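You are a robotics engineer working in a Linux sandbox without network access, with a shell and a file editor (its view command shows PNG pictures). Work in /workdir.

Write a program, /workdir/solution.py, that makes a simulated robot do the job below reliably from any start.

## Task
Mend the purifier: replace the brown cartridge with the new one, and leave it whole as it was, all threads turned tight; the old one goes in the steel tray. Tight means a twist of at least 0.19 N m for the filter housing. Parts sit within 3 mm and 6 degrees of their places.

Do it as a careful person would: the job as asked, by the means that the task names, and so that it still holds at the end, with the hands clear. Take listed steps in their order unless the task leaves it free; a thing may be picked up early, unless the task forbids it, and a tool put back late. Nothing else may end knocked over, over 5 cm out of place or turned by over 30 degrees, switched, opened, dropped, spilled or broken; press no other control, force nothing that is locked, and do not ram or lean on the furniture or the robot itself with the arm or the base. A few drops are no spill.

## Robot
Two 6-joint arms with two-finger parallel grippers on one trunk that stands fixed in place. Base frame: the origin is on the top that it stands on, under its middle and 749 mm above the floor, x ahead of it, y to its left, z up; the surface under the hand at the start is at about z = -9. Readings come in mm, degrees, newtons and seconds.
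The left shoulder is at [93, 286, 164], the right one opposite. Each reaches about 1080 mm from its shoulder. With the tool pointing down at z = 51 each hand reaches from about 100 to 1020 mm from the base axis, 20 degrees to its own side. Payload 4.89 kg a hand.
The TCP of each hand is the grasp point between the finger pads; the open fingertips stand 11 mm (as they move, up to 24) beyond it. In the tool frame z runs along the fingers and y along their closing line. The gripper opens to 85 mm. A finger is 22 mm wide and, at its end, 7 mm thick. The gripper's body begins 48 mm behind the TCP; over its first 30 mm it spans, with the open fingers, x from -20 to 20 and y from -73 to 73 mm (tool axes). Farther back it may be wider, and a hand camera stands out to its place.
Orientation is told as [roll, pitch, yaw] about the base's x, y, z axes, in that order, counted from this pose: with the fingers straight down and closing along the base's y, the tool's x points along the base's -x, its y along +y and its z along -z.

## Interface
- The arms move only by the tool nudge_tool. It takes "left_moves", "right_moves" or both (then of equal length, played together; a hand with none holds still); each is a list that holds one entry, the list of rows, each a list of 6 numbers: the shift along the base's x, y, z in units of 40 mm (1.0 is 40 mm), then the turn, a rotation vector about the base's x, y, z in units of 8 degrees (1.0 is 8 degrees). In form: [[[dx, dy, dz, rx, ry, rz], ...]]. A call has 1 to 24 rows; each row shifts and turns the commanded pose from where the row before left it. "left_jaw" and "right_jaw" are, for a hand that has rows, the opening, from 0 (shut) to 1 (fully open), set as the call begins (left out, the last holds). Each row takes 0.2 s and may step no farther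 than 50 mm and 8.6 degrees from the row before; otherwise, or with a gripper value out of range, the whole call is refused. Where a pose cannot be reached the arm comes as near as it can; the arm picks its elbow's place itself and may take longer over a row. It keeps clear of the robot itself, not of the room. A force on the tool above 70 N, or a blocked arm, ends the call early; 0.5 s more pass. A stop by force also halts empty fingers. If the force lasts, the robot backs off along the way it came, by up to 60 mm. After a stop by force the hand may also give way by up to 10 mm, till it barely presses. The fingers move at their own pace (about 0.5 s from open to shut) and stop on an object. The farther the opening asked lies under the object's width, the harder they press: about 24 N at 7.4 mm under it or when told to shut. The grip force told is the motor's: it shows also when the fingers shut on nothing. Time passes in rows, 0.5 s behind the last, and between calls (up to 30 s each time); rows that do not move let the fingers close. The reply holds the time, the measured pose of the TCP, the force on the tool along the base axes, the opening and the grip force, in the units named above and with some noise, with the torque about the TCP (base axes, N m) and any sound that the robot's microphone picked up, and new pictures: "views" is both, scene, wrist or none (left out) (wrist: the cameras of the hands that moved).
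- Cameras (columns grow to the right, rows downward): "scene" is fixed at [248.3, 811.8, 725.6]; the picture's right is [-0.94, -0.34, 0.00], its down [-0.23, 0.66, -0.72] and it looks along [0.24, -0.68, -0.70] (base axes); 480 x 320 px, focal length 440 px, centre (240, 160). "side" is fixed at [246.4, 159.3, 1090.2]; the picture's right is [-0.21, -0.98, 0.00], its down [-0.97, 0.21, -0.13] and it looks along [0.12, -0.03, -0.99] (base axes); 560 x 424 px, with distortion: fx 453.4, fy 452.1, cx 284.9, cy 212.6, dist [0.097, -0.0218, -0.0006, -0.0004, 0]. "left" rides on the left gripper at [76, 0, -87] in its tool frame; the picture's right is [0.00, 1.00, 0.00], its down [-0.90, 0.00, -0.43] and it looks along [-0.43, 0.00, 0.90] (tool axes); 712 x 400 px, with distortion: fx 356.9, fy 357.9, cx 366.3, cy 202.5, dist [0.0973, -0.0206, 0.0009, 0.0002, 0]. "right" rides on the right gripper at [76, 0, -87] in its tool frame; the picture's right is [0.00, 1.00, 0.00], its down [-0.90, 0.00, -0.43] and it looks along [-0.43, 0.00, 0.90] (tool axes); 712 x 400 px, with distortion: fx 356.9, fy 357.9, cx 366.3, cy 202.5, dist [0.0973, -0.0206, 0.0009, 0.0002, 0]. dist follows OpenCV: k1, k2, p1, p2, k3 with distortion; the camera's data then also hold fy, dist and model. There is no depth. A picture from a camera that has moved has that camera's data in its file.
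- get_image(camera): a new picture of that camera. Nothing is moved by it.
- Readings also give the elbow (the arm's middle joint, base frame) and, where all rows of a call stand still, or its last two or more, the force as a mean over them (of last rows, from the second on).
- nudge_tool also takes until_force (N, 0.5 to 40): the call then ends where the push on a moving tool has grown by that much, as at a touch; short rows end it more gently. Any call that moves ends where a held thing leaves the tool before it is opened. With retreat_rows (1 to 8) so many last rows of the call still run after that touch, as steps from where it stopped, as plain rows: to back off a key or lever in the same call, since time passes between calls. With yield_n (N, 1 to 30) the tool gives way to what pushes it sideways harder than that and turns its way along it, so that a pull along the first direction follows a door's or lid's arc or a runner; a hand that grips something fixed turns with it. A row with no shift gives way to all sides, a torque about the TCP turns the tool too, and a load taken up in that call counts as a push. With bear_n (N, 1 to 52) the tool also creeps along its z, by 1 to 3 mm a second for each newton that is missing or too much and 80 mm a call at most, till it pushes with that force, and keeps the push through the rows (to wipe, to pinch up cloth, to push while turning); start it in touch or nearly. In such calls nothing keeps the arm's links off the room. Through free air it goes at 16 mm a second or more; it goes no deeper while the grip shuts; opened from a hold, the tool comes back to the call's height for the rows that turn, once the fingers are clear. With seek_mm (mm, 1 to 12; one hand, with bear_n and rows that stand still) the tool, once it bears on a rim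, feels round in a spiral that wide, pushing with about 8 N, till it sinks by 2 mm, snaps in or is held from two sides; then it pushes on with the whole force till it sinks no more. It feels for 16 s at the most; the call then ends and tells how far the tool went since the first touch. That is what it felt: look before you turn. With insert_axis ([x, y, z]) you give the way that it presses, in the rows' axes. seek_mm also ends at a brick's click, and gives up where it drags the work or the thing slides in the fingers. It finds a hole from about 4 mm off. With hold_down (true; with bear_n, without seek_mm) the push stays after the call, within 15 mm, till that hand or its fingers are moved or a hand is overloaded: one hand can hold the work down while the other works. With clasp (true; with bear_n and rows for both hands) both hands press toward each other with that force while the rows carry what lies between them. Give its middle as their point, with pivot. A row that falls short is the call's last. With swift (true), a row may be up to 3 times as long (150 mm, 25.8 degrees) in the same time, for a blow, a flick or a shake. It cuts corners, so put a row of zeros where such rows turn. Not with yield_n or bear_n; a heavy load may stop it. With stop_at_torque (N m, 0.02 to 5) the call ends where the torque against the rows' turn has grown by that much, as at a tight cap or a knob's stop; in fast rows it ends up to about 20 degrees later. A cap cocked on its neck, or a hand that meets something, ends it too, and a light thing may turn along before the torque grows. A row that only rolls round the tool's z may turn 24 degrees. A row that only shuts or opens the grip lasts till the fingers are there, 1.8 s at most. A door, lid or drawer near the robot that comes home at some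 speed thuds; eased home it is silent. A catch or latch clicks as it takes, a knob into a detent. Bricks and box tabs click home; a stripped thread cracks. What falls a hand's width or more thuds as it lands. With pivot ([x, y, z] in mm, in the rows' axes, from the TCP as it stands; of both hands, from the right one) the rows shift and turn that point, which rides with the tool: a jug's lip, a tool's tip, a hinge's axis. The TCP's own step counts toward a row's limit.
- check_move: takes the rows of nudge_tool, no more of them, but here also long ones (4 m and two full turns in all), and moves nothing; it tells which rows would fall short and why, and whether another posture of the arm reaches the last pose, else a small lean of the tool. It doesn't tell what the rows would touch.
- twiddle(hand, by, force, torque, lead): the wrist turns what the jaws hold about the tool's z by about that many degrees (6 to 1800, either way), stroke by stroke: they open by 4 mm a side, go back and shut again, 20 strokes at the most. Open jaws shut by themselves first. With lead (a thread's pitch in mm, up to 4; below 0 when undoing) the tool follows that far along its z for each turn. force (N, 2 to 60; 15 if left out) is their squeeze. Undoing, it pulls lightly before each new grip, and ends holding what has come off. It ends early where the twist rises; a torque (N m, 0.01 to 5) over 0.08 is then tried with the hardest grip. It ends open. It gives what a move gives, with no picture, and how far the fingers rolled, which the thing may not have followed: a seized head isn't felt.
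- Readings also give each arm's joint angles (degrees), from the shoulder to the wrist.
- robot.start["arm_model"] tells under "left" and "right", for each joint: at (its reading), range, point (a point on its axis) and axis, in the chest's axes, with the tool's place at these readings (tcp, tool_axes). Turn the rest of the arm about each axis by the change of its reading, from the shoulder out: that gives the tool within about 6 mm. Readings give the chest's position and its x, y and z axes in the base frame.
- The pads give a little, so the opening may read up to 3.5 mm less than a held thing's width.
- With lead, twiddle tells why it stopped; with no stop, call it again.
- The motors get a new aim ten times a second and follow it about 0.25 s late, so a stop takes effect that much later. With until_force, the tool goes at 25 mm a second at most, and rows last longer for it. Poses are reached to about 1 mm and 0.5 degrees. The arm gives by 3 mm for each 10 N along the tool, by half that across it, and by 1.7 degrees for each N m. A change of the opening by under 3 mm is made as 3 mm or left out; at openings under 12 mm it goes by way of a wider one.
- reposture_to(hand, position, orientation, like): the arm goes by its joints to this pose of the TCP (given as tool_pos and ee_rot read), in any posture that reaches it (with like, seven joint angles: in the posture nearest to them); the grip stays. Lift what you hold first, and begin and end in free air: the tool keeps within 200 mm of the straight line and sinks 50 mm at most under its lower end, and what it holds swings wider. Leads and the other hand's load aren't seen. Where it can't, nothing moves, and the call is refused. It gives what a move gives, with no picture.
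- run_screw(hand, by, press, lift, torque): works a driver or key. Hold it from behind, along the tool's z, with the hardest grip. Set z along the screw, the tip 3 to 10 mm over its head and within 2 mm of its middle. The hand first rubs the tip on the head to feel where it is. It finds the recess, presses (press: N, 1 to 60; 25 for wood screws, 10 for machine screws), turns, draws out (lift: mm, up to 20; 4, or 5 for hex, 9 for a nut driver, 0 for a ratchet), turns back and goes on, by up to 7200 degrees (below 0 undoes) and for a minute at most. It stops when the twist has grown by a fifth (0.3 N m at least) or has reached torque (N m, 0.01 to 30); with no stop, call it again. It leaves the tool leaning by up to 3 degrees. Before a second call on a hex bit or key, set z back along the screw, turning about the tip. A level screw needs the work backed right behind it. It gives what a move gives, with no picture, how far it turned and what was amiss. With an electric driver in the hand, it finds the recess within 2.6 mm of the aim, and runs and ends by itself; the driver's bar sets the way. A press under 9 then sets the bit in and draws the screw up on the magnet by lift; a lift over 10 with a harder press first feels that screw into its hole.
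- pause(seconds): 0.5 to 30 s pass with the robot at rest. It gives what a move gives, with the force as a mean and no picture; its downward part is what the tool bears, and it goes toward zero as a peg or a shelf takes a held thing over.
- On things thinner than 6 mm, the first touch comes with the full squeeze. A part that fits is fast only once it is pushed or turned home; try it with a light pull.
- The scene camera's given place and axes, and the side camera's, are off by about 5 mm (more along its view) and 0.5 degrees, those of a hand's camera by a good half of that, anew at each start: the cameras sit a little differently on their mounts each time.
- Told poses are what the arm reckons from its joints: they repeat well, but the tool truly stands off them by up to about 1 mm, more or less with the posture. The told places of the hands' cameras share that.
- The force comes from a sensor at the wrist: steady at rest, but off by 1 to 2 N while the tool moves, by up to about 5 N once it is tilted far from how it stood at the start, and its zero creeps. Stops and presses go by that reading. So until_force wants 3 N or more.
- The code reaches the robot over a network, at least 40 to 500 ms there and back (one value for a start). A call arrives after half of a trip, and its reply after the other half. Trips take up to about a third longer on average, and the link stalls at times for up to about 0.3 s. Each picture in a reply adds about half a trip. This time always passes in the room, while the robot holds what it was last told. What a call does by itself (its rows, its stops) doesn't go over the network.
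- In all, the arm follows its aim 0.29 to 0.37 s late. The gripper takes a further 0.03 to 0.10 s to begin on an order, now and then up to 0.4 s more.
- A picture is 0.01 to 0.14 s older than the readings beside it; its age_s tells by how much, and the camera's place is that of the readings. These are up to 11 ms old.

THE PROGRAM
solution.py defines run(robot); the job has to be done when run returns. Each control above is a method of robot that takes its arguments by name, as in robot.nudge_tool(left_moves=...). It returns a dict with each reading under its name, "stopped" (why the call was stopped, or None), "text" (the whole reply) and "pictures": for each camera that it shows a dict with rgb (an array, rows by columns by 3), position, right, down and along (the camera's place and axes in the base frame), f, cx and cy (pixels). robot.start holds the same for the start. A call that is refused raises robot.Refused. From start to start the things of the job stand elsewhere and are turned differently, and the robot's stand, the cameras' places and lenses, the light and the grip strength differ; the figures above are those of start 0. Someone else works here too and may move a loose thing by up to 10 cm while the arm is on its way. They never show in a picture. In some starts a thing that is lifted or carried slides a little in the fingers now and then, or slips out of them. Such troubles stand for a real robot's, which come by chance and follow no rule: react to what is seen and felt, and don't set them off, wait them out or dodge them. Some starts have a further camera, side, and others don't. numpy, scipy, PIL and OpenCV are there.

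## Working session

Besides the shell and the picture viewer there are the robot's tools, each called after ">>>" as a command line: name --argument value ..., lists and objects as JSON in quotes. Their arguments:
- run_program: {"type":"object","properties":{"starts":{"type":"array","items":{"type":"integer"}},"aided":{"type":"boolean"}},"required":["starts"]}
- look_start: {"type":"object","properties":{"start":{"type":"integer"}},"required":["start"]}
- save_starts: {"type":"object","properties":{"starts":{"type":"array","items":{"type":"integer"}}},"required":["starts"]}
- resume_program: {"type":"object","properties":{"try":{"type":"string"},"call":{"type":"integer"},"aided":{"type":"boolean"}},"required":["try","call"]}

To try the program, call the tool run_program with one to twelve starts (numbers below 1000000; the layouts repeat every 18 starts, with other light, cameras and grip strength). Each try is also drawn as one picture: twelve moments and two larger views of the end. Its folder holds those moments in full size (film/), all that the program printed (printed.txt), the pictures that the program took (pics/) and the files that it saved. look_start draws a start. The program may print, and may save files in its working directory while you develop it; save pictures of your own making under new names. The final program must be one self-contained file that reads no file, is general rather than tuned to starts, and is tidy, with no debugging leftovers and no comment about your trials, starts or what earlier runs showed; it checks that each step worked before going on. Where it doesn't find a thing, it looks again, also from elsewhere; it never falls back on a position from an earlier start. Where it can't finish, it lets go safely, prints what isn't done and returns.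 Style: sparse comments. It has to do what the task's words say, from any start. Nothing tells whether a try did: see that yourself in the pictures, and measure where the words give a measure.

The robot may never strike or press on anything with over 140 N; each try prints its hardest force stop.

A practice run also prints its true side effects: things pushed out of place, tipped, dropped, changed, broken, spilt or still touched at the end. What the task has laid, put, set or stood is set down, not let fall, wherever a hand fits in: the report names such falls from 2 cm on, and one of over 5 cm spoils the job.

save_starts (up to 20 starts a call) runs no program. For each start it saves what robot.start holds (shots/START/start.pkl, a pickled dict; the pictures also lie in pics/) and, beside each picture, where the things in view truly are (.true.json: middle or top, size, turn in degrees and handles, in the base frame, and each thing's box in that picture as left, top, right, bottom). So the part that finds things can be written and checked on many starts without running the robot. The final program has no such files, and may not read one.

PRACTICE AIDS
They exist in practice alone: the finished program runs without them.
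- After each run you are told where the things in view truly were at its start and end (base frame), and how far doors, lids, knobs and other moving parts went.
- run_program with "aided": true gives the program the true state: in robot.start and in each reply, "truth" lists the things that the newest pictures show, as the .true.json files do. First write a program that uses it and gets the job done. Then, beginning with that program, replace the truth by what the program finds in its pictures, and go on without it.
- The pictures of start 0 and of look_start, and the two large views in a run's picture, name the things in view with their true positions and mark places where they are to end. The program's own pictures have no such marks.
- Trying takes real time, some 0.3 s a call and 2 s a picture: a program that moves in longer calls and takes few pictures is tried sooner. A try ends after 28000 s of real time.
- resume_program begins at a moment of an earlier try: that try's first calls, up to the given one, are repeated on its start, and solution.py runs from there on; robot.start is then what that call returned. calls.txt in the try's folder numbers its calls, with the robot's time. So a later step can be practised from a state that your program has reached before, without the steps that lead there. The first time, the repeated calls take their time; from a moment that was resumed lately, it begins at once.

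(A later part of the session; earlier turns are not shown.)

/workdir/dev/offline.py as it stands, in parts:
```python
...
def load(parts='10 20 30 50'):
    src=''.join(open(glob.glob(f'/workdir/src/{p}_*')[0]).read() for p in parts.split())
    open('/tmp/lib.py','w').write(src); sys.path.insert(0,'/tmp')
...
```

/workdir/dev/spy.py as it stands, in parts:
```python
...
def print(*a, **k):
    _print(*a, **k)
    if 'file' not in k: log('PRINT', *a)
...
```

>>> run_program --starts '[1009,1010,1018,1019,1020,1021,1022,1023,1024]' --aided true

```text
start 1009: the program ran to its end; ended at 742 s after 321 calls; force stops 0; side effects: none; picture: runs/042_start1009/film.png
truly, at the start (base frame, mm): purifier base middle [236.0, 114.0, 89.0], turned -90.0 degrees; new cartridge middle [298.0, 413.0, 15.0], turned 128.0 degrees; carbon block middle [236.0, 94.0, 81.0], turned -90.0 degrees; guard cage middle [235.0, 189.0, 85.0], turned -90.0 degrees; guard cage middle [236.0, 94.0, 85.0], turned -90.0 degrees; locking bar middle [236.0, 142.0, 160.0], turned -90.0 degrees; filter housing middle [235.0, 189.0, 94.0], turned -90.0 degrees; filter housing middle [236.0, 94.0, 94.0], turned -90.0 degrees; brown cartridge middle [235.0, 189.0, 81.0], turned -90.0 degrees; scrap top [312.0, -238.0, 0.0], turned -78.0 degrees; purifier leaflet middle [493.0, 6.0, 129.0], turned -80.0 degrees; peg stand middle [205.0, 321.0, 9.0], turned -76.0 degrees
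truly, at the end (base frame, mm): purifier base middle [236.0, 115.0, 89.0], turned -89.0 degrees; new cartridge middle [235.0, 190.0, 81.0], turned -15.0 degrees; carbon block middle [236.0, 94.0, 81.0], turned -89.0 degrees; guard cage middle [236.0, 190.0, 85.0], turned -86.0 degrees; guard cage middle [236.0, 94.0, 85.0], turned -89.0 degrees; locking bar middle [236.0, 142.0, 160.0], turned 91.0 degrees; filter housing middle [235.0, 190.0, 94.0], turned -71.0 degrees; filter housing middle [236.0, 95.0, 94.0], turned -89.0 degrees; brown cartridge middle [312.0, -239.0, 42.0], turned -84.0 degrees; scrap top [312.0, -238.0, 0.0], turned -78.0 degrees
Trying to stand the new cartridge up: the new is not in the fingers
Trying to put the locking bar back: the left hand was stopped: stopped in row 5 (left hand): the held thing left the tool; the commanded pose is now the measured one
The cartridge is replaced and the purifier is closed.

start 1010: the program ran to its end; ended at 568 s after 265 calls; force stops 0; side effects: none; picture: runs/042_start1010/film.png
truly, at the start (base frame, mm): purifier base middle [271.0, 115.0, 88.0], turned -55.0 degrees; new cartridge middle [371.0, 389.0, 49.0], turned 109.0 degrees; carbon block middle [282.0, 98.0, 80.0], turned -55.0 degrees; guard cage middle [227.0, 176.0, 84.0], turned -55.0 degrees; guard cage middle [282.0, 98.0, 84.0], turned -55.0 degrees; locking bar middle [255.0, 137.0, 159.0], turned -55.0 degrees; filter housing middle [227.0, 176.0, 93.0], turned -55.0 degrees; filter housing middle [282.0, 98.0, 93.0], turned -55.0 degrees; brown cartridge middle [227.0, 176.0, 80.0], turned -55.0 degrees; scrap top [347.0, -154.0, -1.0], turned -66.0 degrees; purifier leaflet middle [571.0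, 52.0, 128.0], turned -95.0 degrees; steel tray middle [347.0, -154.0, 15.0], turned -66.0 degrees; peg stand middle [336.0, 398.0, 8.0], turned -76.0 degrees
truly, at the end (base frame, mm): purifier base middle [270.0, 114.0, 88.0], turned -55.0 degrees; new cartridge middle [226.0, 176.0, 80.0], turned 51.0 degrees; carbon block middle [281.0, 98.0, 80.0], turned -55.0 degrees; guard cage middle [227.0, 175.0, 84.0], turned -57.0 degrees; guard cage middle [281.0, 98.0, 84.0], turned -55.0 degrees; locking bar middle [254.0, 136.0, 159.0], turned -55.0 degrees; filter housing middle [226.0, 175.0, 93.0], turned -1.0 degrees; filter housing middle [281.0, 98.0, 93.0], turned -55.0 degrees; brown cartridge middle [347.0, -155.0, 41.0], turned -91.0 degrees; scrap top [347.0, -154.0, -1.0], turned -66.0 degrees; peg stand middle [336.0, 398.0, 8.0], turned -76.0 degrees
The cartridge is replaced and the purifier is closed.

start 1018: the program ran to its end; ended at 636 s after 269 calls; force stops 0; side effects: none; picture: runs/042_start1018/film.png
truly, at the start (base frame, mm): purifier base middle [318.0, 95.0, 88.0], turned -74.0 degrees; new cartridge middle [354.0, 390.0, 48.0], turned -123.0 degrees; carbon block middle [324.0, 76.0, 80.0], turned -74.0 degrees; guard cage middle [297.0, 167.0, 84.0], turned -74.0 degrees; guard cage middle [324.0, 76.0, 84.0], turned -74.0 degrees; locking bar middle [311.0, 122.0, 158.0], turned -74.0 degrees; filter housing middle [297.0, 167.0, 93.0], turned -74.0 degrees; filter housing middle [324.0, 76.0, 93.0], turned -74.0 degrees; brown cartridge middle [297.0, 167.0, 80.0], turned -74.0 degrees; scrap top [387.0, -152.0, -1.0], turned -81.0 degrees; purifier leaflet middle [591.0, 186.0, 127.0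], turned -88.0 degrees; steel tray middle [387.0, -152.0, 15.0], turned -81.0 degrees; peg stand middle [312.0, 423.0, 8.0], turned -82.0 degrees
truly, at the end (base frame, mm): purifier base middle [317.0, 95.0, 88.0], turned -73.0 degrees; new cartridge middle [296.0, 168.0, 80.0], turned 164.0 degrees; carbon block middle [323.0, 76.0, 80.0], turned -73.0 degrees; guard cage middle [296.0, 167.0, 84.0], turned -75.0 degrees; guard cage middle [323.0, 76.0, 84.0], turned -74.0 degrees; locking bar middle [310.0, 122.0, 158.0], turned -74.0 degrees; filter housing middle [296.0, 167.0, 93.0], turned -54.0 degrees; filter housing middle [323.0, 76.0, 93.0], turned -73.0 degrees; brown cartridge middle [386.0, -152.0, 40.0], turned -91.0 degrees; scrap top [387.0, -152.0, -1.0], turned -81.0 degrees; purifier leaflet middle [591.0, 186.0, 127.0], turned -88.0 degrees; peg stand middle [312.0, 423.0, 8.0], turned -82.0 degrees
The cartridge is replaced and the purifier is closed.

start 1019: the program ran to its end; ended at 894 s after 354 calls; force stops 0; side effects: none; picture: runs/042_start1019/film.png
truly, at the start (base frame, mm): purifier base middle [216.0, 108.0, 87.0], turned -127.0 degrees; new cartridge middle [381.0, 482.0, 14.0], turned -33.0 degrees; carbon block middle [204.0, 92.0, 80.0], turned -127.0 degrees; guard cage middle [261.0, 168.0, 84.0], turned -127.0 degrees; guard cage middle [204.0, 92.0, 84.0], turned -127.0 degrees; locking bar middle [232.0, 130.0, 158.0], turned -127.0 degrees; filter housing middle [261.0, 168.0, 93.0], turned -127.0 degrees; filter housing middle [204.0, 92.0, 93.0], turned -127.0 degrees; brown cartridge middle [261.0, 168.0, 80.0], turned -127.0 degrees; scrap top [278.0, -211.0, -1.0], turned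 -99.0 degrees; purifier leaflet middle [513.0, 44.0, 127.0], turned -85.0 degrees; peg stand middle [288.0, 405.0, 8.0], turned -121.0 degrees; steel tray middle [278.0, -211.0, 15.0], turned -99.0 degrees
truly, at the end (base frame, mm): purifier base middle [216.0, 108.0, 87.0], turned -127.0 degrees; new cartridge middle [261.0, 169.0, 80.0], turned -69.0 degrees; carbon block middle [204.0, 92.0, 80.0], turned -127.0 degrees; guard cage middle [262.0, 168.0, 84.0], turned -126.0 degrees; guard cage middle [204.0, 92.0, 84.0], turned -127.0 degrees; locking bar middle [233.0, 130.0, 158.0], turned -127.0 degrees; filter housing middle [261.0, 168.0, 93.0], turned -96.0 degrees; filter housing middle [204.0, 92.0, 93.0], turned -127.0 degrees; brown cartridge middle [279.0, -211.0, 40.0], turned -151.0 degrees; scrap top [278.0, -211.0, -1.0], turned -99.0 degrees; peg stand middle [287.0, 409.0, 8.0], turned -121.0 degrees
Trying to unscrew the housing: the left hand was stopped: dropped
Trying to put the new cartridge in: the left hand was stopped: dropped
The cartridge is replaced and the purifier is closed.

start 1020: the program ran to its end; ended at 696 s after 316 calls; force stops 0; side effects: none; picture: runs/042_start1020/film.png
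truly, at the start (base frame, mm): purifier base middle [277.0, 112.0, 91.0], turned -81.0 degrees; new cartridge middle [381.0, 368.0, 51.0], turned -162.0 degrees; carbon block middle [281.0, 92.0, 83.0], turned -81.0 degrees; guard cage middle [265.0, 186.0, 87.0], turned -81.0 degrees; guard cage middle [281.0, 92.0, 87.0], turned -81.0 degrees; locking bar middle [273.0, 139.0, 161.0], turned -81.0 degrees; filter housing middle [265.0, 186.0, 96.0], turned -81.0 degrees; filter housing middle [281.0, 92.0, 96.0], turned -81.0 degrees; brown cartridge middle [265.0, 186.0, 83.0], turned -81.0 degrees; scrap top [362.0, -151.0, 2.0], turned -73.0 degrees; purifier leaflet middle [587.0, 67.0, 130.0], turned -84.0 degrees; peg stand middle [360.0, 328.0, 11.0], turned -99.0 degrees; steel tray middle [362.0, -151.0, 18.0], turned -73.0 degrees
truly, at the end (base frame, mm): purifier base middle [277.0, 112.0, 91.0], turned -81.0 degrees; new cartridge middle [265.0, 186.0, 83.0], turned 147.0 degrees; carbon block middle [280.0, 92.0, 83.0], turned -81.0 degrees; guard cage middle [266.0, 186.0, 87.0], turned -81.0 degrees; guard cage middle [280.0, 92.0, 87.0], turned -81.0 degrees; locking bar middle [272.0, 140.0, 161.0], turned -81.0 degrees; filter housing middle [265.0, 186.0, 96.0], turned -57.0 degrees; filter housing middle [280.0, 92.0, 96.0], turned -81.0 degrees; brown cartridge middle [363.0, -151.0, 43.0], turned 30.0 degrees; scrap top [362.0, -151.0, 2.0], turned -73.0 degrees; peg stand middle [360.0, 328.0, 11.0], turned -99.0 degrees
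Trying to put the brown cartridge in the tray: the left hand was stopped: dropped
Trying to put the cage back: the cage is not in the fingers
The cartridge is replaced and the purifier is closed.

start 1021: the program ran to its end; ended at 886 s after 362 calls; force stops 0; side effects: none; picture: runs/042_start1021/film.png
truly, at the start (base frame, mm): purifier base middle [218.0, -23.0, 91.0], turned -137.0 degrees; new cartridge middle [383.0, 255.0, 52.0], turned -110.0 degrees; carbon block middle [203.0, -36.0, 83.0], turned -137.0 degrees; guard cage middle [273.0, 28.0, 87.0], turned -137.0 degrees; guard cage middle [203.0, -36.0, 87.0], turned -137.0 degrees; locking bar middle [238.0, -4.0, 162.0], turned -137.0 degrees; filter housing middle [273.0, 28.0, 96.0], turned -137.0 degrees; filter housing middle [203.0, -36.0, 96.0], turned -137.0 degrees; brown cartridge middle [273.0, 28.0, 83.0], turned -137.0 degrees; purifier leaflet middle [526.0, -123.0, 131.0], turned -104.0 degrees; steel tray middle [245.0, -358.0, 18.0], turned -138.0 degrees; peg stand middle [391.0, 284.0, 11.0], turned -91.0 degrees
truly, at the end (base frame, mm): purifier base middle [217.0, -22.0, 91.0], turned -137.0 degrees; new cartridge middle [271.0, 29.0, 83.0], turned 144.0 degrees; carbon block middle [203.0, -36.0, 83.0], turned -137.0 degrees; guard cage middle [271.0, 29.0, 87.0], turned -136.0 degrees; guard cage middle [203.0, -36.0, 87.0], turned -137.0 degrees; locking bar middle [238.0, -3.0, 162.0], turned -137.0 degrees; filter housing middle [272.0, 29.0, 96.0], turned 96.0 degrees; filter housing middle [203.0, -36.0, 96.0], turned -137.0 degrees; brown cartridge middle [271.0, -337.0, 44.0], turned 179.0 degrees; scrap top [245.0, -358.0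, 2.0], turned -138.0 degrees; peg stand middle [391.0, 284.0, 11.0], turned -91.0 degrees; purifier leaflet middle [526.0, -123.0, 131.0], turned -104.0 degrees
Trying to put the brown cartridge in the tray: the old is not in the fingers
Trying to screw the housing tight: the housing is not in the fingers
Trying to screw the housing tight: the housing is nowhere to be seen
The cartridge is replaced and the purifier is closed.

start 1022: the program ran to its end; ended at 1093 s after 437 calls; force stops 0; side effects: none; picture: runs/042_start1022/film.png
truly, at the start (base frame, mm): purifier base middle [311.0, 63.0, 83.0], turned -134.0 degrees; new cartridge middle [468.0, 353.0, 9.0], turned -126.0 degrees; carbon block middle [297.0, 49.0, 75.0], turned -134.0 degrees; guard cage middle [362.0, 117.0, 79.0], turned -134.0 degrees; guard cage middle [297.0, 49.0, 79.0], turned -134.0 degrees; locking bar middle [330.0, 83.0, 154.0], turned -134.0 degrees; filter housing middle [362.0, 117.0, 89.0], turned -134.0 degrees; filter housing middle [297.0, 49.0, 89.0], turned -134.0 degrees; brown cartridge middle [362.0, 117.0, 75.0], turned -134.0 degrees; scrap top [263.0, -206.0, -6.0], turned -103.0 degrees; purifier leaflet middle [552.0, 27.0, 123.0], turned -104.0 degrees; peg stand middle [348.0, 393.0, 3.0], turned -127.0 degrees; steel tray middle [263.0, -206.0, 10.0], turned -103.0 degrees
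truly, at the end (base frame, mm): purifier base middle [310.0, 63.0, 83.0], turned -133.0 degrees; new cartridge middle [362.0, 118.0, 75.0], turned 109.0 degrees; carbon block middle [297.0, 49.0, 75.0], turned -133.0 degrees; guard cage middle [363.0, 117.0, 79.0], turned -134.0 degrees; guard cage middle [297.0, 49.0, 79.0], turned -134.0 degrees; locking bar middle [329.0, 83.0, 154.0], turned -133.0 degrees; filter housing middle [362.0, 117.0, 89.0], turned -32.0 degrees; filter housing middle [297.0, 49.0, 89.0], turned -133.0 degrees; brown cartridge middle [263.0, -206.0, 36.0], turned -46.0 degrees; scrap top [263.0, -206.0, -6.0], turned -103.0 degrees; peg stand middle [348.0, 393.0, 3.0], turned -127.0 degrees
Trying to put the brown cartridge in the tray: the left hand was stopped: dropped
Trying to put the brown cartridge in the tray: the old had to be dragged into the open
Trying to put the brown cartridge in the tray: the old is not in the fingers
Trying to screw the housing tight: the housing is not in the fingers
The cartridge is replaced and the purifier is closed.

start 1023: the program ran to its end; ended at 788 s after 352 calls; force stops 0; side effects: none; picture: runs/042_start1023/film.png
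truly, at the start (base frame, mm): purifier base middle [297.0, 32.0, 88.0], turned -151.0 degrees; new cartridge middle [403.0, 270.0, 48.0], turned -4.0 degrees; carbon block middle [279.0, 23.0, 80.0], turned -151.0 degrees; guard cage middle [362.0, 69.0, 84.0], turned -151.0 degrees; guard cage middle [279.0, 23.0, 84.0], turned -151.0 degrees; locking bar middle [321.0, 46.0, 159.0], turned -151.0 degrees; filter housing middle [362.0, 69.0, 93.0], turned -151.0 degrees; filter housing middle [279.0, 23.0, 93.0], turned -151.0 degrees; brown cartridge middle [362.0, 69.0, 80.0], turned -151.0 degrees; scrap top [184.0, -267.0, -1.0], turned -69.0 degrees; purifier leaflet middle [549.0, -43.0, 127.0], turned -104.0 degrees; peg stand middle [440.0, 259.0, 8.0], turned -78.0 degrees
truly, at the end (base frame, mm): purifier base middle [296.0, 32.0, 88.0], turned -151.0 degrees; new cartridge middle [361.0, 69.0, 80.0], turned -127.0 degrees; carbon block middle [279.0, 22.0, 80.0], turned -151.0 degrees; guard cage middle [362.0, 68.0, 84.0], turned -157.0 degrees; guard cage middle [279.0, 22.0, 84.0], turned -151.0 degrees; locking bar middle [321.0, 45.0, 159.0], turned -151.0 degrees; filter housing middle [362.0, 69.0, 93.0], turned -152.0 degrees; filter housing middle [279.0, 22.0, 93.0], turned -150.0 degrees; brown cartridge middle [184.0, -270.0, 40.0], turned -60.0 degrees; scrap top [184.0, -267.0, -1.0], turned -69.0 degrees; peg stand middle [440.0, 259.0, 8.0], turned -78.0 degrees
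Trying to unscrew the housing: the housing is not in the fingers
Trying to put the cage back: the left hand was stopped: dropped
The cartridge is replaced and the purifier is closed.

start 1024: the program ran to its end; ended at 686 s after 314 calls; force stops 0; side effects: none; picture: runs/042_start1024/film.png
truly, at the start (base frame, mm): purifier base middle [276.0, 199.0, 88.0], turned -52.0 degrees; new cartridge middle [356.0, 434.0, 49.0], turned 161.0 degrees; carbon block middle [289.0, 183.0, 80.0], turned -52.0 degrees; guard cage middle [230.0, 257.0, 84.0], turned -52.0 degrees; guard cage middle [289.0, 183.0, 84.0], turned -52.0 degrees; locking bar middle [259.0, 220.0, 159.0], turned -52.0 degrees; filter housing middle [230.0, 257.0, 94.0], turned -52.0 degrees; filter housing middle [289.0, 183.0, 94.0], turned -52.0 degrees; brown cartridge middle [230.0, 257.0, 80.0], turned -52.0 degrees; scrap top [269.0, -185.0, -1.0], turned -89.0 degrees; purifier leaflet middle [536.0, 83.0, 128.0], turned -84.0 degrees; peg stand middle [312.0, 420.0, 8.0], turned -104.0 degrees; steel tray middle [269.0, -185.0, 15.0], turned -89.0 degrees
truly, at the end (base frame, mm): purifier base middle [277.0, 201.0, 88.0], turned -51.0 degrees; new cartridge middle [230.0, 259.0, 80.0], turned 54.0 degrees; guard cage middle [229.0, 259.0, 84.0], turned -54.0 degrees; guard cage middle [289.0, 186.0, 84.0], turned -51.0 degrees; locking bar middle [259.0, 222.0, 159.0], turned -50.0 degrees; filter housing middle [229.0, 259.0, 94.0], turned -63.0 degrees; filter housing middle [289.0, 186.0, 94.0], turned -51.0 degrees; scrap top [269.0, -185.0, -1.0], turned -89.0 degrees; peg stand middle [312.0, 420.0, 8.0], turned -104.0 degrees
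Trying to take the cage off: the cage is not in the fingers
Trying to put the cage back: the cage is not in the fingers
The cartridge is replaced and the purifier is closed.
```

```bash
cd /workdir/runs && grep -v "stroke\|twist\|touch unscrew" 042_start1009/log.txt | cut -c1-190
```

```text
   0.0 STEP find the things
  14.5  mount left 0.78 [ 3.  -0.3 -2.8] 3
  14.5  mount right 0.75 [ 0.7  3.4 -8.5] 2
  14.5  search purifier 0.67 [235.3 188.9  -3.6] tilt 0 err [-0.5 -0.1  0.4]  37s
  14.5  search leaflet 0.70 [396.5 -10.1  -1.4] tilt 60   14s
  61.4  calibrate [0.1 0.2 0.6] [235.4 189.   -3. ] err [-0.2 -0.5  1. ] 
  61.4  search stand 0.90 [205.7 321.3  -3.1] tilt 0 err [0.7 0.3 0.9]  2s
  61.4  search tray 0.78 [ 312.8 -238.4   -3.1] tilt 0 err [ 0.8 -0.4  0.9]  14s
  61.4  search new 0.80 [331.6 439.5  15.6] tilt 90 err [1.1 0.7 0.6]  14s
  61.4 STEP stand the new cartridge up
 105.5  confirm v9 l new 0.85 [-0.6  0.2 -0.2] err [0.3 0.8 0.4] 
 111.1  confirm v10 l new 0.74 [-0.4 -0.  -0.2] err [0.2 0.5 0.3] 
 113.1   close new 36.8 44.4 [0.4 0.9 3.4] 
 115.3   TEXT stopped in row 9 (left hand): the held thing left the tool; the commanded pose is now the measured one
 115.3   touch lift [-11.1  -9.8 -24. ] [-0.2  0.6  1.7] True
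 115.3 PRINT Trying to stand the new cartridge up: the new is not in the fingers
 136.4  search new 0.80 [343.2 449.6  15.7] tilt 91 err [ 1.3  1.4 -0.3]  102s
 178.2  confirm v16 l new 0.85 [-0.7 -0.8 -0. ] err [ 0.3  0.7 -0.3] 
 183.5  confirm v17 l new 0.74 [0.1 0.2 0.2] err [ 0.7  0.5 -0.2] 
 185.6   close new 36.8 44.7 [0.1 0.6 2.3] 
 196.7  held v18 new 0.71 [39.1  0.3 51.8] [-41.6  -0.3] open 36.8 err [0.6 0.4 0.7] 0.9s
 205.3   touch set_down [ 0.3  0.1 14.6] [0.5 0.  0.8] True
 208.7  confirm v19 l new 0.73 [-0.2  0.6 -0.3] err [-0.2  0.6  0.2] 
 208.7  set_down l new [460. 290.  -3.] tilt 0 
 208.7 STEP take the locking bar off
 214.0  confirm v20 l bar 0.86 [ 0.3 -0.3  0. ] err [-0.  -0.4  1.3] 
 219.4  confirm v21 l bar 0.80 [-0.3  0.1  0.1] err [-0.3 -0.3  1.3] 
 221.4   close bar 14.0 44.6 [-0.1 -0.5 -0.2] 
 227.2  held v22 bar 0.76 [-1.1 -0.1 35.6] [0.8 0.1] open 14.0 err [0.4 0.1 1.3] 1.1s
 236.0   touch set_down [ 0.2 -0.6 15.8] [-0.7  0.  -0.1] True
 239.4  confirm v23 l bar 0.91 [ 0.6 -0.5  0.1] err [ 0.6 -0.5  1.1] 
 239.4  set_down l bar [120. 160.  -3.] tilt 0 
 239.4 STEP unscrew the housing
 242.3  confirm v24 l housing 0.78 [ 0.1 -0.1  0.1] err [0.7 0.5 0.9] 
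 247.7  confirm v25 l housing 0.78 [-0.2 -0.6 -0. ] err [ 0.5 -0.1  0.9] 
 249.7   close housing 56.0 44.5 [-0.9 -1.   0.6] 
 254.6   close housing 55.3 45.2 [-0.2  0.8  0.7] 
 267.0   close housing 56.0 45.0 [-0.4 -0.7 -0.3] 
 279.9   close housing 55.3 44.9 [-0.9 -2.4  1. ] 
 292.2   close housing 55.6 44.7 [-0.1  3.2 -0.3] 
 310.3  held v26 housing 0.84 [  0.2   0.3 110.7] [-0.7  0. ] open 55.6 err [-0.5 -0.5  1.8] 0.1s
 318.2   touch set_down [ 0.2  0.2 15.5] [-0.9 -0.3  0.2] True
 321.6  confirm v27 l housing 0.87 [0.8 0.6 0.1] err [-0.2 -0.4  0.6] 
 321.6  set_down l housing [390. 430.  -3.] tilt 0 
 321.6 STEP draw the stopper
 332.8  confirm v28 l cage 0.66 [1.5 0.1 0. ] err [1.1 0.4 0.7] 
 338.4   close cage 44.8 44.8 [-0.9  0.8  2. ] 
 347.2  confirm v29 r cage 0.78 [-1.7 -1.3 -0. ] err [-0.6  0.   0.7] 
 352.9   close stopper 14.7 44.9 [ 0.8 -0.9  0.8] 
 371.3 STEP take the cage off
 376.0  confirm v30 l cage 0.78 [ 0.1  0.6 -0.1] err [-0.5  0.6  0.6] 
 381.5  confirm v31 l cage 0.73 [ 0.1  0.2 -0.1] err [-0.4  0.8  0.5] 
 383.5   close cage 46.5 44.3 [-0.8 -0.7  0.8] 
 391.5  held v32 cage 0.73 [-0.4  0.1 79. ] [ 0.2 -0.6] open 46.5 err [-0.8  0.   0.8] 1.1s
 400.1   touch set_down [-0.1 -0.2 15.2] [-0.5 -0.9  0.6] True
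 403.6  confirm v33 l cage 0.77 [-0.2 -0.5 -0. ] err [-0.2  0.5  0.4] 
 403.6  set_down l cage [360. 280.  -3.] tilt 0 
 403.6 STEP put the brown cartridge in the tray
 409.3  confirm v34 l old 0.85 [ 0.   0.6 -0. ] err [0.4 0.6 0.7] 
 415.1  confirm v35 l old 0.85 [ 0.1  0.1 -0.1] err [0.5 0.7 0.6] 
 417.1   close old 38.1 45.2 [-0.6 -0.4  2. ] 
 424.9  held v36 old 0.78 [-0.3  0.3 78. ] [-0.9 -0.1] open 38.1 err [ 0.3 -0.6 -1.2] 0.9s
 424.9  confirm v36 l tray 0.75 [-0.2  0.9 -0.1] err [0.6 0.2 0.7] 
 434.4   touch set_down [ 0.5 -0.4 14.6] [-0.3 -0.7  0.8] True
 437.9  confirm v37 l old 0.85 [ 0.  -0.5 -0. ] err [ 0.8 -0.3 -0.7] 
 437.9  set_down l old [ 312.8 -238.8   -0.2] tilt 0 
 437.9 STEP put the new cartridge in
 445.7  confirm v38 l new 0.83 [0.2 0.2 0. ] err [0.  0.7 0.2] 
 451.0  confirm v39 l new 0.80 [-0.   0.1 -0. ] err [-0.   0.8  0.1] 
 453.0   close new 36.8 44.7 [-0.9 -0.7  0.5] 
 458.7  held v40 new 0.71 [ 0.1  0.3 77.6] [-0.6  0.2] open 36.8 err [ 0.9  0.1 -1.3] 0.9s
 458.7  confirm v40 l purifier 0.72 [-0.2  1.4  0. ] err [-0.   1.7  0.9] 
 465.5   touch insert [ 0.2 -0.6  4.6] [-0.8 -0.8  0.7] True
 468.9  confirm v41 l new 0.77 [-0.2 -0.5 -0. ] err [0.2 0.2 0.8] 
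 468.9 STEP put the cage back
 471.6  confirm v42 l cage 0.77 [-0.  -0.1 -0. ] err [-0.2  0.4  0.4] 
 477.1  confirm v43 l cage 0.72 [-0.2 -0.  -0.1] err [-0.4  0.4  0.3] 
 479.1   close cage 46.5 44.5 [-0.8 -0.6  0.4] 
 486.4  held v44 cage 0.70 [-1.1 -0.5 79.7] [ 0.2 -0.5] open 46.5 err [-0.9 -0.2 -0.2] 1.2s
 486.4  confirm v44 l purifier 0.62 [-0.2 -0.8  0. ] err [-0.2  0.9  0.9] 
 501.3   touch insert [ 0.8 -0.9  5.8] [-1.  -0.5  0.9] True
 504.8  confirm v45 l cage 0.74 [ 1.  -0.1 -0.1] err [ 0.2 -0.2  0.7] 
 504.8 STEP press the stopper home
 512.9   touch press_stopper [ 0.8 -0.6 12.4] [-1.  -0.4  0.8] True
 516.8   touch press_stopper [ 1.7 -0.7 19.4] [-0.5 -0.4  1.1] True
 517.9 STEP screw the housing tight
 521.1  confirm v46 l housing 0.82 [0.1 0.3 0. ] err [-0.2 -0.1  0.7] 
 526.4  confirm v47 l housing 0.87 [-0.1  0.1  0.2] err [-0.3 -0.   0.8] 
 528.4   close housing 54.9 44.7 [-1.  -0.5 -0.3] 
 539.8  held v48 housing 0.83 [  1.    0.9 112.5] [-0.6 -0.3] open 54.9 err [0.  0.1 0.1] 0.1s
 539.8  confirm v48 l purifier 0.73 [ 0.4 -0.2 -0. ] err [-0.   0.7  0.9] 
 555.9   touch insert [-0.2 -0.1 13.4] [-1.2 -0.7 -4.5] True
 561.9   close housing 55.6 44.6 [-3.1 -2.8  0.4] 
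 578.1   close housing 55.3 44.6 [-3.6 -3.3 -0.3] 
 592.9   close housing 56.0 44.3 [-4.  -4.1  0.2] 
 608.0   close housing 55.3 44.6 [-5.7 -5.   1.3] 
 636.5  confirm v49 l housing 0.82 [-1.1 -0.1  0.1] err [-0.6 -0.4  1.2] 
 636.5 STEP put the locking bar back
 641.8  confirm v50 l bar 0.91 [-0.1  0.   0. ] err [ 0.5 -0.5  1.1] 
 647.1  confirm v51 l bar 0.83 [-0.2 -0.1  0.2] err [ 0.2 -0.5  1.3] 
 649.2   close bar 14.0 44.9 [-0.4 -0.7 -0.1] 
 653.1   TEXT heard: thud
 653.1   TEXT stopped in row 5 (left hand): the held thing left the tool; the commanded pose is now the measured one
 653.1 PRINT Trying to put the locking bar back: the left hand was stopped: stopped in row 5 (left hand): the held thing left the tool; the commanded pose is now the measured one
 668.2  search bar 0.85 [ 96.  140.9  -0.6] tilt 9 err [0.5 0.7 3.2]  121s
 706.9  confirm v56 l bar 0.80 [ 1.4 -0.8 -0. ] err [ 1.9 -0.1  3.2] 
 712.3  confirm v57 l bar 0.57 [ 0.5  0.2 -0.1] err [2.4 0.1 3.1] 
 714.3   close bar 14.0 44.6 [-1.4 -0.7  1.7] 
 726.3  held v58 bar 0.80 [-0.1  0.2 36.6] [ 1.5 -0.1] open 14.0 err [0.4 0.  0.8] 1.3s
 726.3  confirm v58 l purifier 0.85 [-0.9 -0.4 -0. ] err [-0.6 -0.7  0.9] 
 733.7   touch insert [0.4 0.1 6.7] [-0.9 -1.3  0.3] True
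 737.1  confirm v59 l bar 0.84 [0.4 0.4 0.1] err [-0.3  0.2  0.9] 
 737.1 STEP take the hands away
 741.5 PRINT The cartridge is replaced and the purifier is closed.
```

```bash
cd /workdir/runs && ls 041_start1010; grep -n "until_force\|stop" 041_start1010/calls.txt | sed -n 1,5p | cut -c1-250; wc -l 041_start1010/calls.txt; sed -n 95,135p 041_start1010/calls.txt | cut -c1-200
```

```text
calls.txt
film
film.png
pics
printed.txt
solution.py
312 041_start1010/calls.txt
95 240.3 s nudge_tool
96 241.5 s nudge_tool
97 242.9 s nudge_tool
98 248.4 s nudge_tool
99 249.7 s nudge_tool
100 250.8 s nudge_tool
101 252.2 s nudge_tool
102 257.7 s nudge_tool
103 260.4 s nudge_tool
104 262.0 s nudge_tool
105 262.9 s nudge_tool
106 264.6 s nudge_tool
107 265.5 s nudge_tool
108 268.0 s nudge_tool
109 268.9 s nudge_tool
110 270.8 s nudge_tool
111 271.6 s nudge_tool
112 274.0 s nudge_tool
113 274.8 s nudge_tool
114 284.1 s nudge_tool
115 285.2 s nudge_tool
116 290.7 s nudge_tool
117 295.0 s nudge_tool
118 295.8 s nudge_tool
119 296.8 s nudge_tool
120 300.2 s nudge_tool
121 301.3 s nudge_tool
122 302.6 s nudge_tool
123 302.6 s check_move
124 308.1 s nudge_tool
125 309.4 s nudge_tool
126 310.3 s nudge_tool
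127 311.2 s nudge_tool
128 314.7 s nudge_tool
129 315.8 s nudge_tool
130 318.6 s nudge_tool
131 322.3 s nudge_tool
132 323.3 s nudge_tool
133 324.8 s nudge_tool
134 330.3 s nudge_tool
135 331.7 s nudge_tool
```

```bash
cd /workdir/runs && tail -130 041_start1009/calls.txt | awk '{printf "%s:%s ", $1,$2} END{print ""}'; ls 041_start1009/pics | grep png | tail -42 | tr '\n' ' '; echo; ls 041_start1010/pics | grep png | tr '\n' ' '
```

```text
250:556.5 251:557.6 252:559.0 253:559.9 254:561.1 255:564.0 256:564.9 257:565.9 258:569.3 259:570.2 260:571.4 261:572.9 262:577.8 263:579.5 264:580.3 265:582.1 266:583.0 267:585.5 268:586.4 269:588.3 270:589.2 271:591.5 272:592.4 273:624.1 274:625.4 275:629.9 276:630.8 277:631.8 278:635.2 279:636.1 280:637.1 281:638.1 282:640.4 283:642.7 284:643.6 285:645.7 286:650.5 287:651.4 288:652.2 289:654.5 290:656.0 291:656.9 292:657.7 293:660.0 294:661.7 295:662.6 296:663.4 297:665.5 298:667.1 299:668.0 300:668.9 301:671.0 302:672.5 303:673.4 304:674.3 305:675.3 306:676.7 307:677.6 308:678.5 309:679.5 310:681.2 311:682.0 312:682.9 313:684.0 314:685.6 315:686.5 316:687.3 317:689.5 318:690.6 319:691.5 320:692.3 321:694.6 322:695.7 323:696.6 324:697.4 325:699.7 326:701.0 327:701.8 328:702.7 329:704.9 330:706.8 331:707.7 332:708.6 333:710.8 334:712.0 335:712.9 336:713.8 337:716.0 338:717.6 339:718.5 340:719.3 341:721.5 342:723.2 343:724.1 344:724.9 345:727.1 346:728.8 347:729.7 348:730.5 349:732.8 350:734.3 351:735.1 352:736.2 353:741.9 354:747.0 355:747.8 356:748.8 357:750.9 358:754.2 359:755.3 360:756.8 361:757.7 362:763.3 363:765.2 364:766.0 365:767.0 366:770.5 367:771.4 368:772.3 369:773.4 370:775.7 371:781.2 372:786.5 373:787.4 374:789.6 375:795.1 376:796.2 377:797.7 378:798.6 379:803.0 
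196_left.png 201_left.png 203_left.png 206_left.png 212_left.png 220_left.png 228_left.png 232_left.png 238_left.png 288_left.png 292_left.png 295_left.png 300_left.png 302_left.png 304_right.png 306_right.png 308_left.png 313_left.png 316_left.png 321_left.png 325_left.png 329_left.png 334_left.png 338_left.png 342_left.png 346_left.png 350_left.png 354_left.png 358_left.png 363_left.png 367_left.png 371_left.png 375_left.png 379_left.png 383_left.png 387_left.png 395_left.png 401_left.png 404_left.png 407_left.png 414_left.png 419_left.png 
000_left.png 000_right.png 000_scene.png 000_side.png 002_left.png 004_left.png 007_right.png 009_right.png 012_left.png 015_left.png 017_left.png 021_left.png 028_left.png 032_left.png 038_left.png 045_left.png 047_left.png 051_left.png 092_left.png 099_left.png 104_left.png 113_right.png 127_left.png 129_left.png 131_right.png 133_right.png 135_left.png 141_left.png 150_right.png 165_left.png 168_left.png 173_left.png 180_left.png 183_left.png 187_left.png 192_left.png 199_left.png 201_left.png 204_left.png 210_left.png 215_left.png 217_left.png 220_left.png 226_left.png 233_left.png 242_left.png 245_left.png 252_left.png 256_left.png 310_left.png 315_left.png 318_left.png 323_left.png 327_left.png 331_left.png 336_left.png 340_left.png 344_left.png 349_left.png 
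```

```bash
cd /workdir && cat > solution.py <<'E'
def run(robot):
    print(robot.start["text"][:1500])
    for cam in ("left", "scene"):
        r = robot.get_image(camera=cam)
        for t in r.get("truth", []):
            print(cam, {k: v for k, v in t.items() if k not in ("box",)})
E
```

```text
(no output)
```

>>> resume_program --try "041_start1009" --call 286 --aided true

```text
start 1009: the program ran to its end; ended at 651 s after 2 calls; force stops 0; side effects: wf yoke is still touched; picture: runs/043_start1009/film.png
truly, at the start (base frame, mm): purifier base middle [236.0, 114.0, 89.0], turned -90.0 degrees; new cartridge middle [298.0, 413.0, 15.0], turned 128.0 degrees; carbon block middle [236.0, 94.0, 81.0], turned -90.0 degrees; guard cage middle [235.0, 189.0, 85.0], turned -90.0 degrees; guard cage middle [236.0, 94.0, 85.0], turned -90.0 degrees; locking bar middle [236.0, 142.0, 160.0], turned -90.0 degrees; filter housing middle [235.0, 189.0, 94.0], turned -90.0 degrees; filter housing middle [236.0, 94.0, 94.0], turned -90.0 degrees; brown cartridge middle [235.0, 189.0, 81.0], turned -90.0 degrees; scrap top [312.0, -238.0, 0.0], turned -78.0 degrees; purifier leaflet middle [493.0, 6.0, 129.0], turned -80.0 degrees; peg stand middle [205.0, 321.0, 9.0], turned -76.0 degrees
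truly, at the end (base frame, mm): purifier base middle [236.0, 114.0, 89.0], turned -89.0 degrees; new cartridge middle [235.0, 189.0, 81.0], turned 45.0 degrees; carbon block middle [236.0, 94.0, 81.0], turned -89.0 degrees; guard cage middle [236.0, 189.0, 85.0], turned -89.0 degrees; guard cage middle [236.0, 94.0, 85.0], turned -89.0 degrees; locking bar middle [235.0, 140.0, 164.0], turned -90.0 degrees; filter housing middle [235.0, 189.0, 94.0], turned -67.0 degrees; filter housing middle [236.0, 94.0, 94.0], turned -89.0 degrees; brown cartridge middle [312.0, -238.0, 42.0], turned -82.0 degrees; scrap top [312.0, -238.0, 0.0], turned -78.0 degrees; peg stand middle [205.0, 321.0, 9.0], turned -76.0 degrees; purifier leaflet middle [493.0, 6.0, 129.0], turned -80.0 degrees; steel tray middle [312.0, -238.0, 16.0], turned -78.0 degrees
ame': 'brown cartridge', 'centre': [312.0, -238.0, 42.0], 'size': [38.0, 38.0, 83.0], 'yaw': -82.0, 'tilt': 0, 'foot_top_z': [0.0, 83.0]}
left {'name': 'scrap', 'top': [312.0, -238.0, 0.0], 'size': [144.0, 124.0], 'yaw': -78.0}
left {'name': 'peg stand', 'centre': [205.0, 321.0, 9.0], 'size': [90.0, 90.0, 26.0], 'yaw': -76.0, 'tilt': 0, 'foot_top_z': [-4.0, 22.0]}
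left {'name': 'purifier leaflet', 'centre': [493.0, 6.0, 129.0], 'size': [420.0, 193.0, 265.0], 'yaw': -80.0, 'tilt': 0, 'foot_top_z': [-4.0, 262.0]}
left {'name': 'steel tray', 'centre': [312.0, -238.0, 16.0], 'size': [150.0, 130.0, 40.0], 'yaw': -78.0, 'tilt': 0, 'foot_top_z': [-4.0, 36.0]}
scene {'name': 'purifier base', 'centre': [236.0, 114.0, 89.0], 'size': [260.0, 110.0, 186.0], 'yaw': -89.0, 'tilt': 0, 'foot_top_z': [-4.0, 182.0]}
scene {'name': 'new cartridge', 'centre': [235.0, 189.0, 81.0], 'size': [38.0, 38.0, 83.0], 'yaw': 45.0, 'tilt': 0, 'foot_top_z': [40.0, 123.0]}
scene {'name': 'carbon block', 'centre': [236.0, 94.0, 81.0], 'size': [38.0, 38.0, 83.0], 'yaw': -89.0, 'tilt': 0, 'foot_top_z': [40.0, 123.0]}
scene {'name': 'guard cage', 'centre': [236.0, 189.0, 85.0], 'size': [46.0, 46.0, 81.0], 'yaw': -89.0, 'tilt': 0, 'foot_top_z': [45.0, 126.0]}
scene {'name': 'guard cage', 'centre': [236.0, 94.0, 85.0], 'size': [46.0, 46.0, 81.0], 'yaw': -89.0, 'tilt': 0, 'foot_top_z': [45.0, 126.0]}
scene {'name': 'locking bar', 'centre': [235.0, 140.0, 164.0], 'size': [128.0, 30.0, 32.0], 'yaw': -90.0, 'tilt': 3, 'foot_top_z': [144.0, 184.0]}
scene {'name': 'filter housing', 'centre': [235.0, 189.0, 94.0], 'size': [56.0, 56.0, 133.0], 'yaw': -67.0, 'tilt': 0, 'foot_top_z': [28.0, 161.0]}
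scene {'name': 'filter housing', 'centre': [236.0, 94.0, 94.0], 'size': [56.0, 56.0, 133.0], 'yaw': -89.0, 'tilt': 0, 'foot_top_z': [28.0, 161.0]}
scene {'name': 'brown cartridge', 'centre': [312.0, -238.0, 42.0], 'size': [38.0, 38.0, 83.0], 'yaw': -82.0, 'tilt': 0, 'foot_top_z': [0.0, 83.0]}
scene {'name': 'scrap', 'top': [312.0, -238.0, 0.0], 'size': [144.0, 124.0], 'yaw': -78.0}
scene {'name': 'peg stand', 'centre': [205.0, 321.0, 9.0], 'size': [90.0, 90.0, 26.0], 'yaw': -76.0, 'tilt': 0, 'foot_top_z': [-4.0, 22.0]}
scene {'name': 'purifier leaflet', 'centre': [493.0, 6.0, 129.0], 'size': [420.0, 193.0, 265.0], 'yaw': -80.0, 'tilt': 0, 'foot_top_z': [-4.0, 262.0]}
scene {'name': 'steel tray', 'centre': [312.0, -238.0, 16.0], 'size': [150.0, 130.0, 40.0], 'yaw': -78.0, 'tilt': 0, 'foot_top_z': [-4.0, 36.0]}
```

```bash
cd /workdir && head -c 1800 runs/043_start1009/printed.txt; ls runs/043_start1009/pics runs/043_start1009/film
```

```text
clock: 650.5
left_tool_pos: [235.3, 138.5, 184.5]
left_ee_rot: [0.4, 28.2, -89.8]
left_wrist_force: [-1.7, -0.6, 0.4]
left_wrist_torque: [0.07, -0.15, -0.09]
left_opening: 14.0
left_gripper_force: 45.4
left_joint angles: [48.2, -5.8, 0.0, 118.6, 91.2, 108.5, -38.1]
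left_elbow: [25.9, 447.1, 587.0]
right_tool_pos: [480.4, -419.9, 399.9]
right_ee_rot: [0.0, 0.0, 0.3]
right_wrist_force: [-0.2, -0.2, 0.3]
right_wrist_torque: [0.04, -0.02, -0.01]
right_opening: 85.0
right_gripper_force: 0.0
right_joint angles: [-18.6, -12.1, 0.0, 92.9, 80.9, 90.0, -18.9]
right_elbow: [-21.9, -384.9, 579.8]
left joints allow a turn about the tool's z of: [130.0, -210.0]
chest position: [-0.0, 0.1, 163.9]
chest axes: [[1.0, 0.0, 0.0], [0.0, 1.0, 0.0], [0.0, 0.0, 1.0]]
stopped in row 21 (left hand): the force on the tool changed by as much as was asked; the commanded pose now lies on the row's line, as far along as the tool got
left {'name': 'purifier base', 'centre': [236.0, 114.0, 89.0], 'size': [260.0, 110.0, 186.0], 'yaw': -89.0, 'tilt': 0, 'foot_top_z': [-4.0, 182.0]}
left {'name': 'new cartridge', 'centre': [235.0, 189.0, 81.0], 'size': [38.0, 38.0, 83.0], 'yaw': 45.0, 'tilt': 0, 'foot_top_z': [40.0, 123.0]}
left {'name': 'carbon block', 'centre': [236.0, 94.0, 81.0], 'size': [38.0, 38.0, 83.0], 'yaw': -89.0, 'tilt': 0, 'foot_top_z': [40.0, 123.0]}
left {'name': 'guard cage', 'centre': [236.0, 189.0, 85.0], 'size': [46.0, 46.0, 81.0], 'yaw': -89.0, 'tilt': 0, 'foot_top_z': [45.0, 126.0]}
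left {'name': 'guard cage', 'centre': [236.0, 94.0, 85.0], 'size': [46.0, 46.0, 81.0], 'yaw': -89.0, 'tilt': 0, 'foot_top_z': [45.0, 126.0]}
left {'name': 'locking bar', 'centre': [235.0, 140.0, 164.0], 'size': [128.0, 30.0, 32.0], 'yaw': -90.0, 'tilt': 3, 'foot_top_z': [144.0, 184.0]}
left {'name': 'filtruns/043_start1009/film:
00_0s.png
01_60s.png
02_110s.png
03_140s.png
04_168s.png
05_210s.png
06_250s.png
07_310s.png
08_365s.png
09_455s.png
10_535s.png
11_651s.png

runs/043_start1009/pics:
325_left.json
325_left.png
326_scene.json
326_scene.png
```

```bash
cd /workdir && sed -n 85,112p runs/041_start1010/calls.txt | tr '\n' ';'; for i in 092_left 099_left 104_left 113_right 127_left; do python3 -c "
import json;d=json.load(open('runs/041_start1010/pics/$i.json'));print('$i',{k:d[k] for k in d if k in('position','along','clock','age_s')})"; done; cat > solution.py <<'E'
def run(robot):
    print(robot.start["text"][:1500])
    for cam in ("left", "right"):
        r = robot.get_image(camera=cam)
    for t in r.get("truth", []):
        if "cage" in t["name"] or "stop" in t["name"]: print(cam, t)
E
```

```text
85 221.2 s nudge_tool;86 222.2 s nudge_tool;87 225.7 s nudge_tool;88 226.9 s nudge_tool;89 228.2 s nudge_tool;90 228.3 s check_move;91 233.8 s nudge_tool;92 234.8 s nudge_tool;93 235.7 s nudge_tool;94 236.8 s nudge_tool;95 240.3 s nudge_tool;96 241.5 s nudge_tool;97 242.9 s nudge_tool;98 248.4 s nudge_tool;99 249.7 s nudge_tool;100 250.8 s nudge_tool;101 252.2 s nudge_tool;102 257.7 s nudge_tool;103 260.4 s nudge_tool;104 262.0 s nudge_tool;105 262.9 s nudge_tool;106 264.6 s nudge_tool;107 265.5 s nudge_tool;108 268.0 s nudge_tool;109 268.9 s nudge_tool;110 270.8 s nudge_tool;111 271.6 s nudge_tool;112 274.0 s nudge_tool;092_left {'position': [329.0, 205.7, 247.0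], 'along': [0.3973, -0.1508, -0.9052], 'age_s': 0.087}
099_left {'position': [327.1, 205.7, 264.3], 'along': [0.4077, -0.1511, -0.9005], 'age_s': 0.092}
104_left {'position': [340.0, 310.5, 129.3], 'along': [-0.638, -0.7526, -0.1631], 'age_s': 0.1}
113_right {'position': [141.9, 140.1, 310.1], 'along': [0.4041, 0.1426, -0.9035], 'age_s': 0.083}
127_left {'position': [499.2, 399.5, 506.6], 'along': [0.1009, 0.0052, -0.9949], 'age_s': 0.078}
```

>>> resume_program --try "041_start1010" --call 94 --aided true

```text
start 1010: the program ran to its end; ended at 237 s after 2 calls; force stops 0; side effects: wf cage0 is still touched; picture: runs/044_start1010/film.png
truly, at the start (base frame, mm): purifier base middle [271.0, 115.0, 88.0], turned -55.0 degrees; new cartridge middle [371.0, 389.0, 49.0], turned 109.0 degrees; carbon block middle [282.0, 98.0, 80.0], turned -55.0 degrees; guard cage middle [227.0, 176.0, 84.0], turned -55.0 degrees; guard cage middle [282.0, 98.0, 84.0], turned -55.0 degrees; locking bar middle [255.0, 137.0, 159.0], turned -55.0 degrees; filter housing middle [227.0, 176.0, 93.0], turned -55.0 degrees; filter housing middle [282.0, 98.0, 93.0], turned -55.0 degrees; brown cartridge middle [227.0, 176.0, 80.0], turned -55.0 degrees; scrap top [347.0, -154.0, -1.0], turned -66.0 degrees; purifier leaflet middle [571.0, 52.0, 128.0], turned -95.0 degrees; steel tray middle [347.0, -154.0, 15.0], turned -66.0 degrees; peg stand middle [336.0, 398.0, 8.0], turned -76.0 degrees
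truly, at the end (base frame, mm): purifier base middle [270.0, 115.0, 88.0], turned -55.0 degrees; new cartridge middle [371.0, 389.0, 49.0], turned 109.0 degrees; carbon block middle [282.0, 99.0, 80.0], turned -55.0 degrees; guard cage middle [226.0, 178.0, 84.0], turned -56.0 degrees; bore stopper middle [225.0, 178.0, 126.0], turned -56.0 degrees; guard cage middle [282.0, 99.0, 84.0], turned -55.0 degrees; locking bar middle [130.0, 80.0, 11.0], turned -30.0 degrees; filter housing middle [400.0, 180.0, 62.0], turned -9.0 degrees; filter housing middle [282.0, 99.0, 93.0], turned -55.0 degrees; brown cartridge middle [226.0, 177.0, 80.0], turned -56.0 degrees; scrap top [347.0, -154.0, -1.0], turned -66.0 degrees; peg stand middle [336.0, 398.0, 8.0], turned -76.0 degrees; steel tray middle [347.0, -154.0, 15.0], turned -66.0 degrees; purifier leaflet middle [571.0, 52.0, 128.0], turned -95.0 degrees
clock: 236.8
left_tool_pos: [217.5, 168.2, 100.0]
left_ee_rot: [-0.3, -55.2, -129.6]
left_wrist_force: [0.7, -1.2, 0.1]
left_wrist_torque: [-0.17, 0.09, 0.0]
left_opening: 45.6
left_gripper_force: 30.2
left_joint angles: [-7.1, -11.2, 0.0, 144.8, 87.1, 56.0, -151.8]
left_elbow: [-21.0, 403.1, 581.1]
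right_tool_pos: [226.2, 176.3, 223.8]
right_ee_rot: [0.0, 0.0, 19.9]
right_wrist_force: [0.2, 0.0, -0.4]
right_wrist_torque: [0.0, 0.0, -0.01]
right_opening: 33.2
right_gripper_force: 0.0
right_joint angles: [61.9, 17.3, 0.0, 88.1, 105.4, 89.9, 42.0]
right_elbow: [112.8, -305.1, 569.8]
right joints allow a turn about the tool's z of: [100.0, -210.0]
chest position: [-0.0, 0.0, 163.9]
chest axes: [[1.0, 0.0, 0.0], [0.0, 1.0, 0.0], [0.0, 0.0, 1.0]]
right {'name': 'guard cage', 'centre': [226.0, 178.0, 84.0], 'size': [46.0, 46.0, 81.0], 'yaw': -56.0, 'tilt': 1, 'foot_top_z': [43.0, 126.0]}
right {'name': 'bore stopper', 'centre': [225.0, 178.0, 126.0], 'size': [30.0, 30.0, 24.0], 'yaw': -56.0, 'tilt': 1, 'foot_top_z': [114.0, 138.0]}
right {'name': 'guard cage', 'centre': [282.0, 99.0, 84.0], 'size': [46.0, 46.0, 81.0], 'yaw': -55.0, 'tilt': 0, 'foot_top_z': [44.0, 125.0]}
```

>>> resume_program --try "041_start1010" --call 95 --aided true

```text
start 1010: the program ran to its end; ended at 240 s after 2 calls; force stops 0; side effects: wf cage0 is still touched; picture: runs/045_start1010/film.png
truly, at the start (base frame, mm): purifier base middle [271.0, 115.0, 88.0], turned -55.0 degrees; new cartridge middle [371.0, 389.0, 49.0], turned 109.0 degrees; carbon block middle [282.0, 98.0, 80.0], turned -55.0 degrees; guard cage middle [227.0, 176.0, 84.0], turned -55.0 degrees; guard cage middle [282.0, 98.0, 84.0], turned -55.0 degrees; locking bar middle [255.0, 137.0, 159.0], turned -55.0 degrees; filter housing middle [227.0, 176.0, 93.0], turned -55.0 degrees; filter housing middle [282.0, 98.0, 93.0], turned -55.0 degrees; brown cartridge middle [227.0, 176.0, 80.0], turned -55.0 degrees; scrap top [347.0, -154.0, -1.0], turned -66.0 degrees; purifier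 leaflet middle [571.0, 52.0, 128.0], turned -95.0 degrees; steel tray middle [347.0, -154.0, 15.0], turned -66.0 degrees; peg stand middle [336.0, 398.0, 8.0], turned -76.0 degrees
truly, at the end (base frame, mm): purifier base middle [270.0, 115.0, 88.0], turned -55.0 degrees; new cartridge middle [371.0, 389.0, 49.0], turned 109.0 degrees; carbon block middle [282.0, 99.0, 80.0], turned -55.0 degrees; guard cage middle [226.0, 178.0, 84.0], turned -56.0 degrees; bore stopper middle [226.0, 178.0, 126.0], turned -56.0 degrees; guard cage middle [282.0, 99.0, 84.0], turned -55.0 degrees; locking bar middle [130.0, 80.0, 11.0], turned -30.0 degrees; filter housing middle [400.0, 180.0, 62.0], turned -9.0 degrees; filter housing middle [282.0, 99.0, 93.0], turned -55.0 degrees; brown cartridge middle [226.0, 178.0, 80.0], turned -56.0 degrees; scrap top [347.0, -154.0, -1.0], turned -66.0 degrees; peg stand middle [336.0, 398.0, 8.0], turned -76.0 degrees; steel tray middle [347.0, -154.0, 15.0], turned -66.0 degrees; purifier leaflet middle [571.0, 52.0, 128.0], turned -95.0 degrees
clock: 240.3
left_tool_pos: [217.7, 168.5, 100.0]
left_ee_rot: [-0.2, -55.4, -129.6]
left_wrist_force: [0.5, 0.9, -0.9]
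left_wrist_torque: [-0.29, 0.14, 0.02]
left_opening: 45.6
left_gripper_force: 30.2
left_joint angles: [-7.3, -11.0, 0.0, 144.7, 87.0, 55.9, -152.1]
left_elbow: [-20.0, 403.1, 581.1]
right_tool_pos: [226.3, 176.0, 159.0]
right_ee_rot: [0.2, -0.2, 20.2]
right_wrist_force: [0.0, -1.6, 1.0]
right_wrist_torque: [-0.05, 0.08, 0.02]
right_opening: 33.2
right_gripper_force: 0.0
right_joint angles: [61.9, 20.2, 0.0, 94.3, 114.7, 90.0, 41.8]
right_elbow: [122.8, -287.1, 562.8]
right joints allow a turn about the tool's z of: [130.0, -210.0]
chest position: [-0.0, 0.0, 163.9]
chest axes: [[1.0, 0.0, 0.0], [0.0, 1.0, 0.0], [0.0, 0.0, 1.0]]
stopped in row 14 (right hand): the force on the tool changed by as much as was asked (hand on the other arm); the commanded pose now lies on the row's line, as far along as the tool got
right {'name': 'guard cage', 'centre': [226.0, 178.0, 84.0], 'size': [46.0, 46.0, 81.0], 'yaw': -56.0, 'tilt': 1, 'foot_top_z': [43.0, 125.0]}
right {'name': 'bore stopper', 'centre': [226.0, 178.0, 126.0], 'size': [30.0, 30.0, 24.0], 'yaw': -56.0, 'tilt': 1, 'foot_top_z': [114.0, 138.0]}
right {'name': 'guard cage', 'centre': [282.0, 99.0, 84.0], 'size': [46.0, 46.0, 81.0], 'yaw': -55.0, 'tilt': 0, 'foot_top_z': [44.0, 125.0]}
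```

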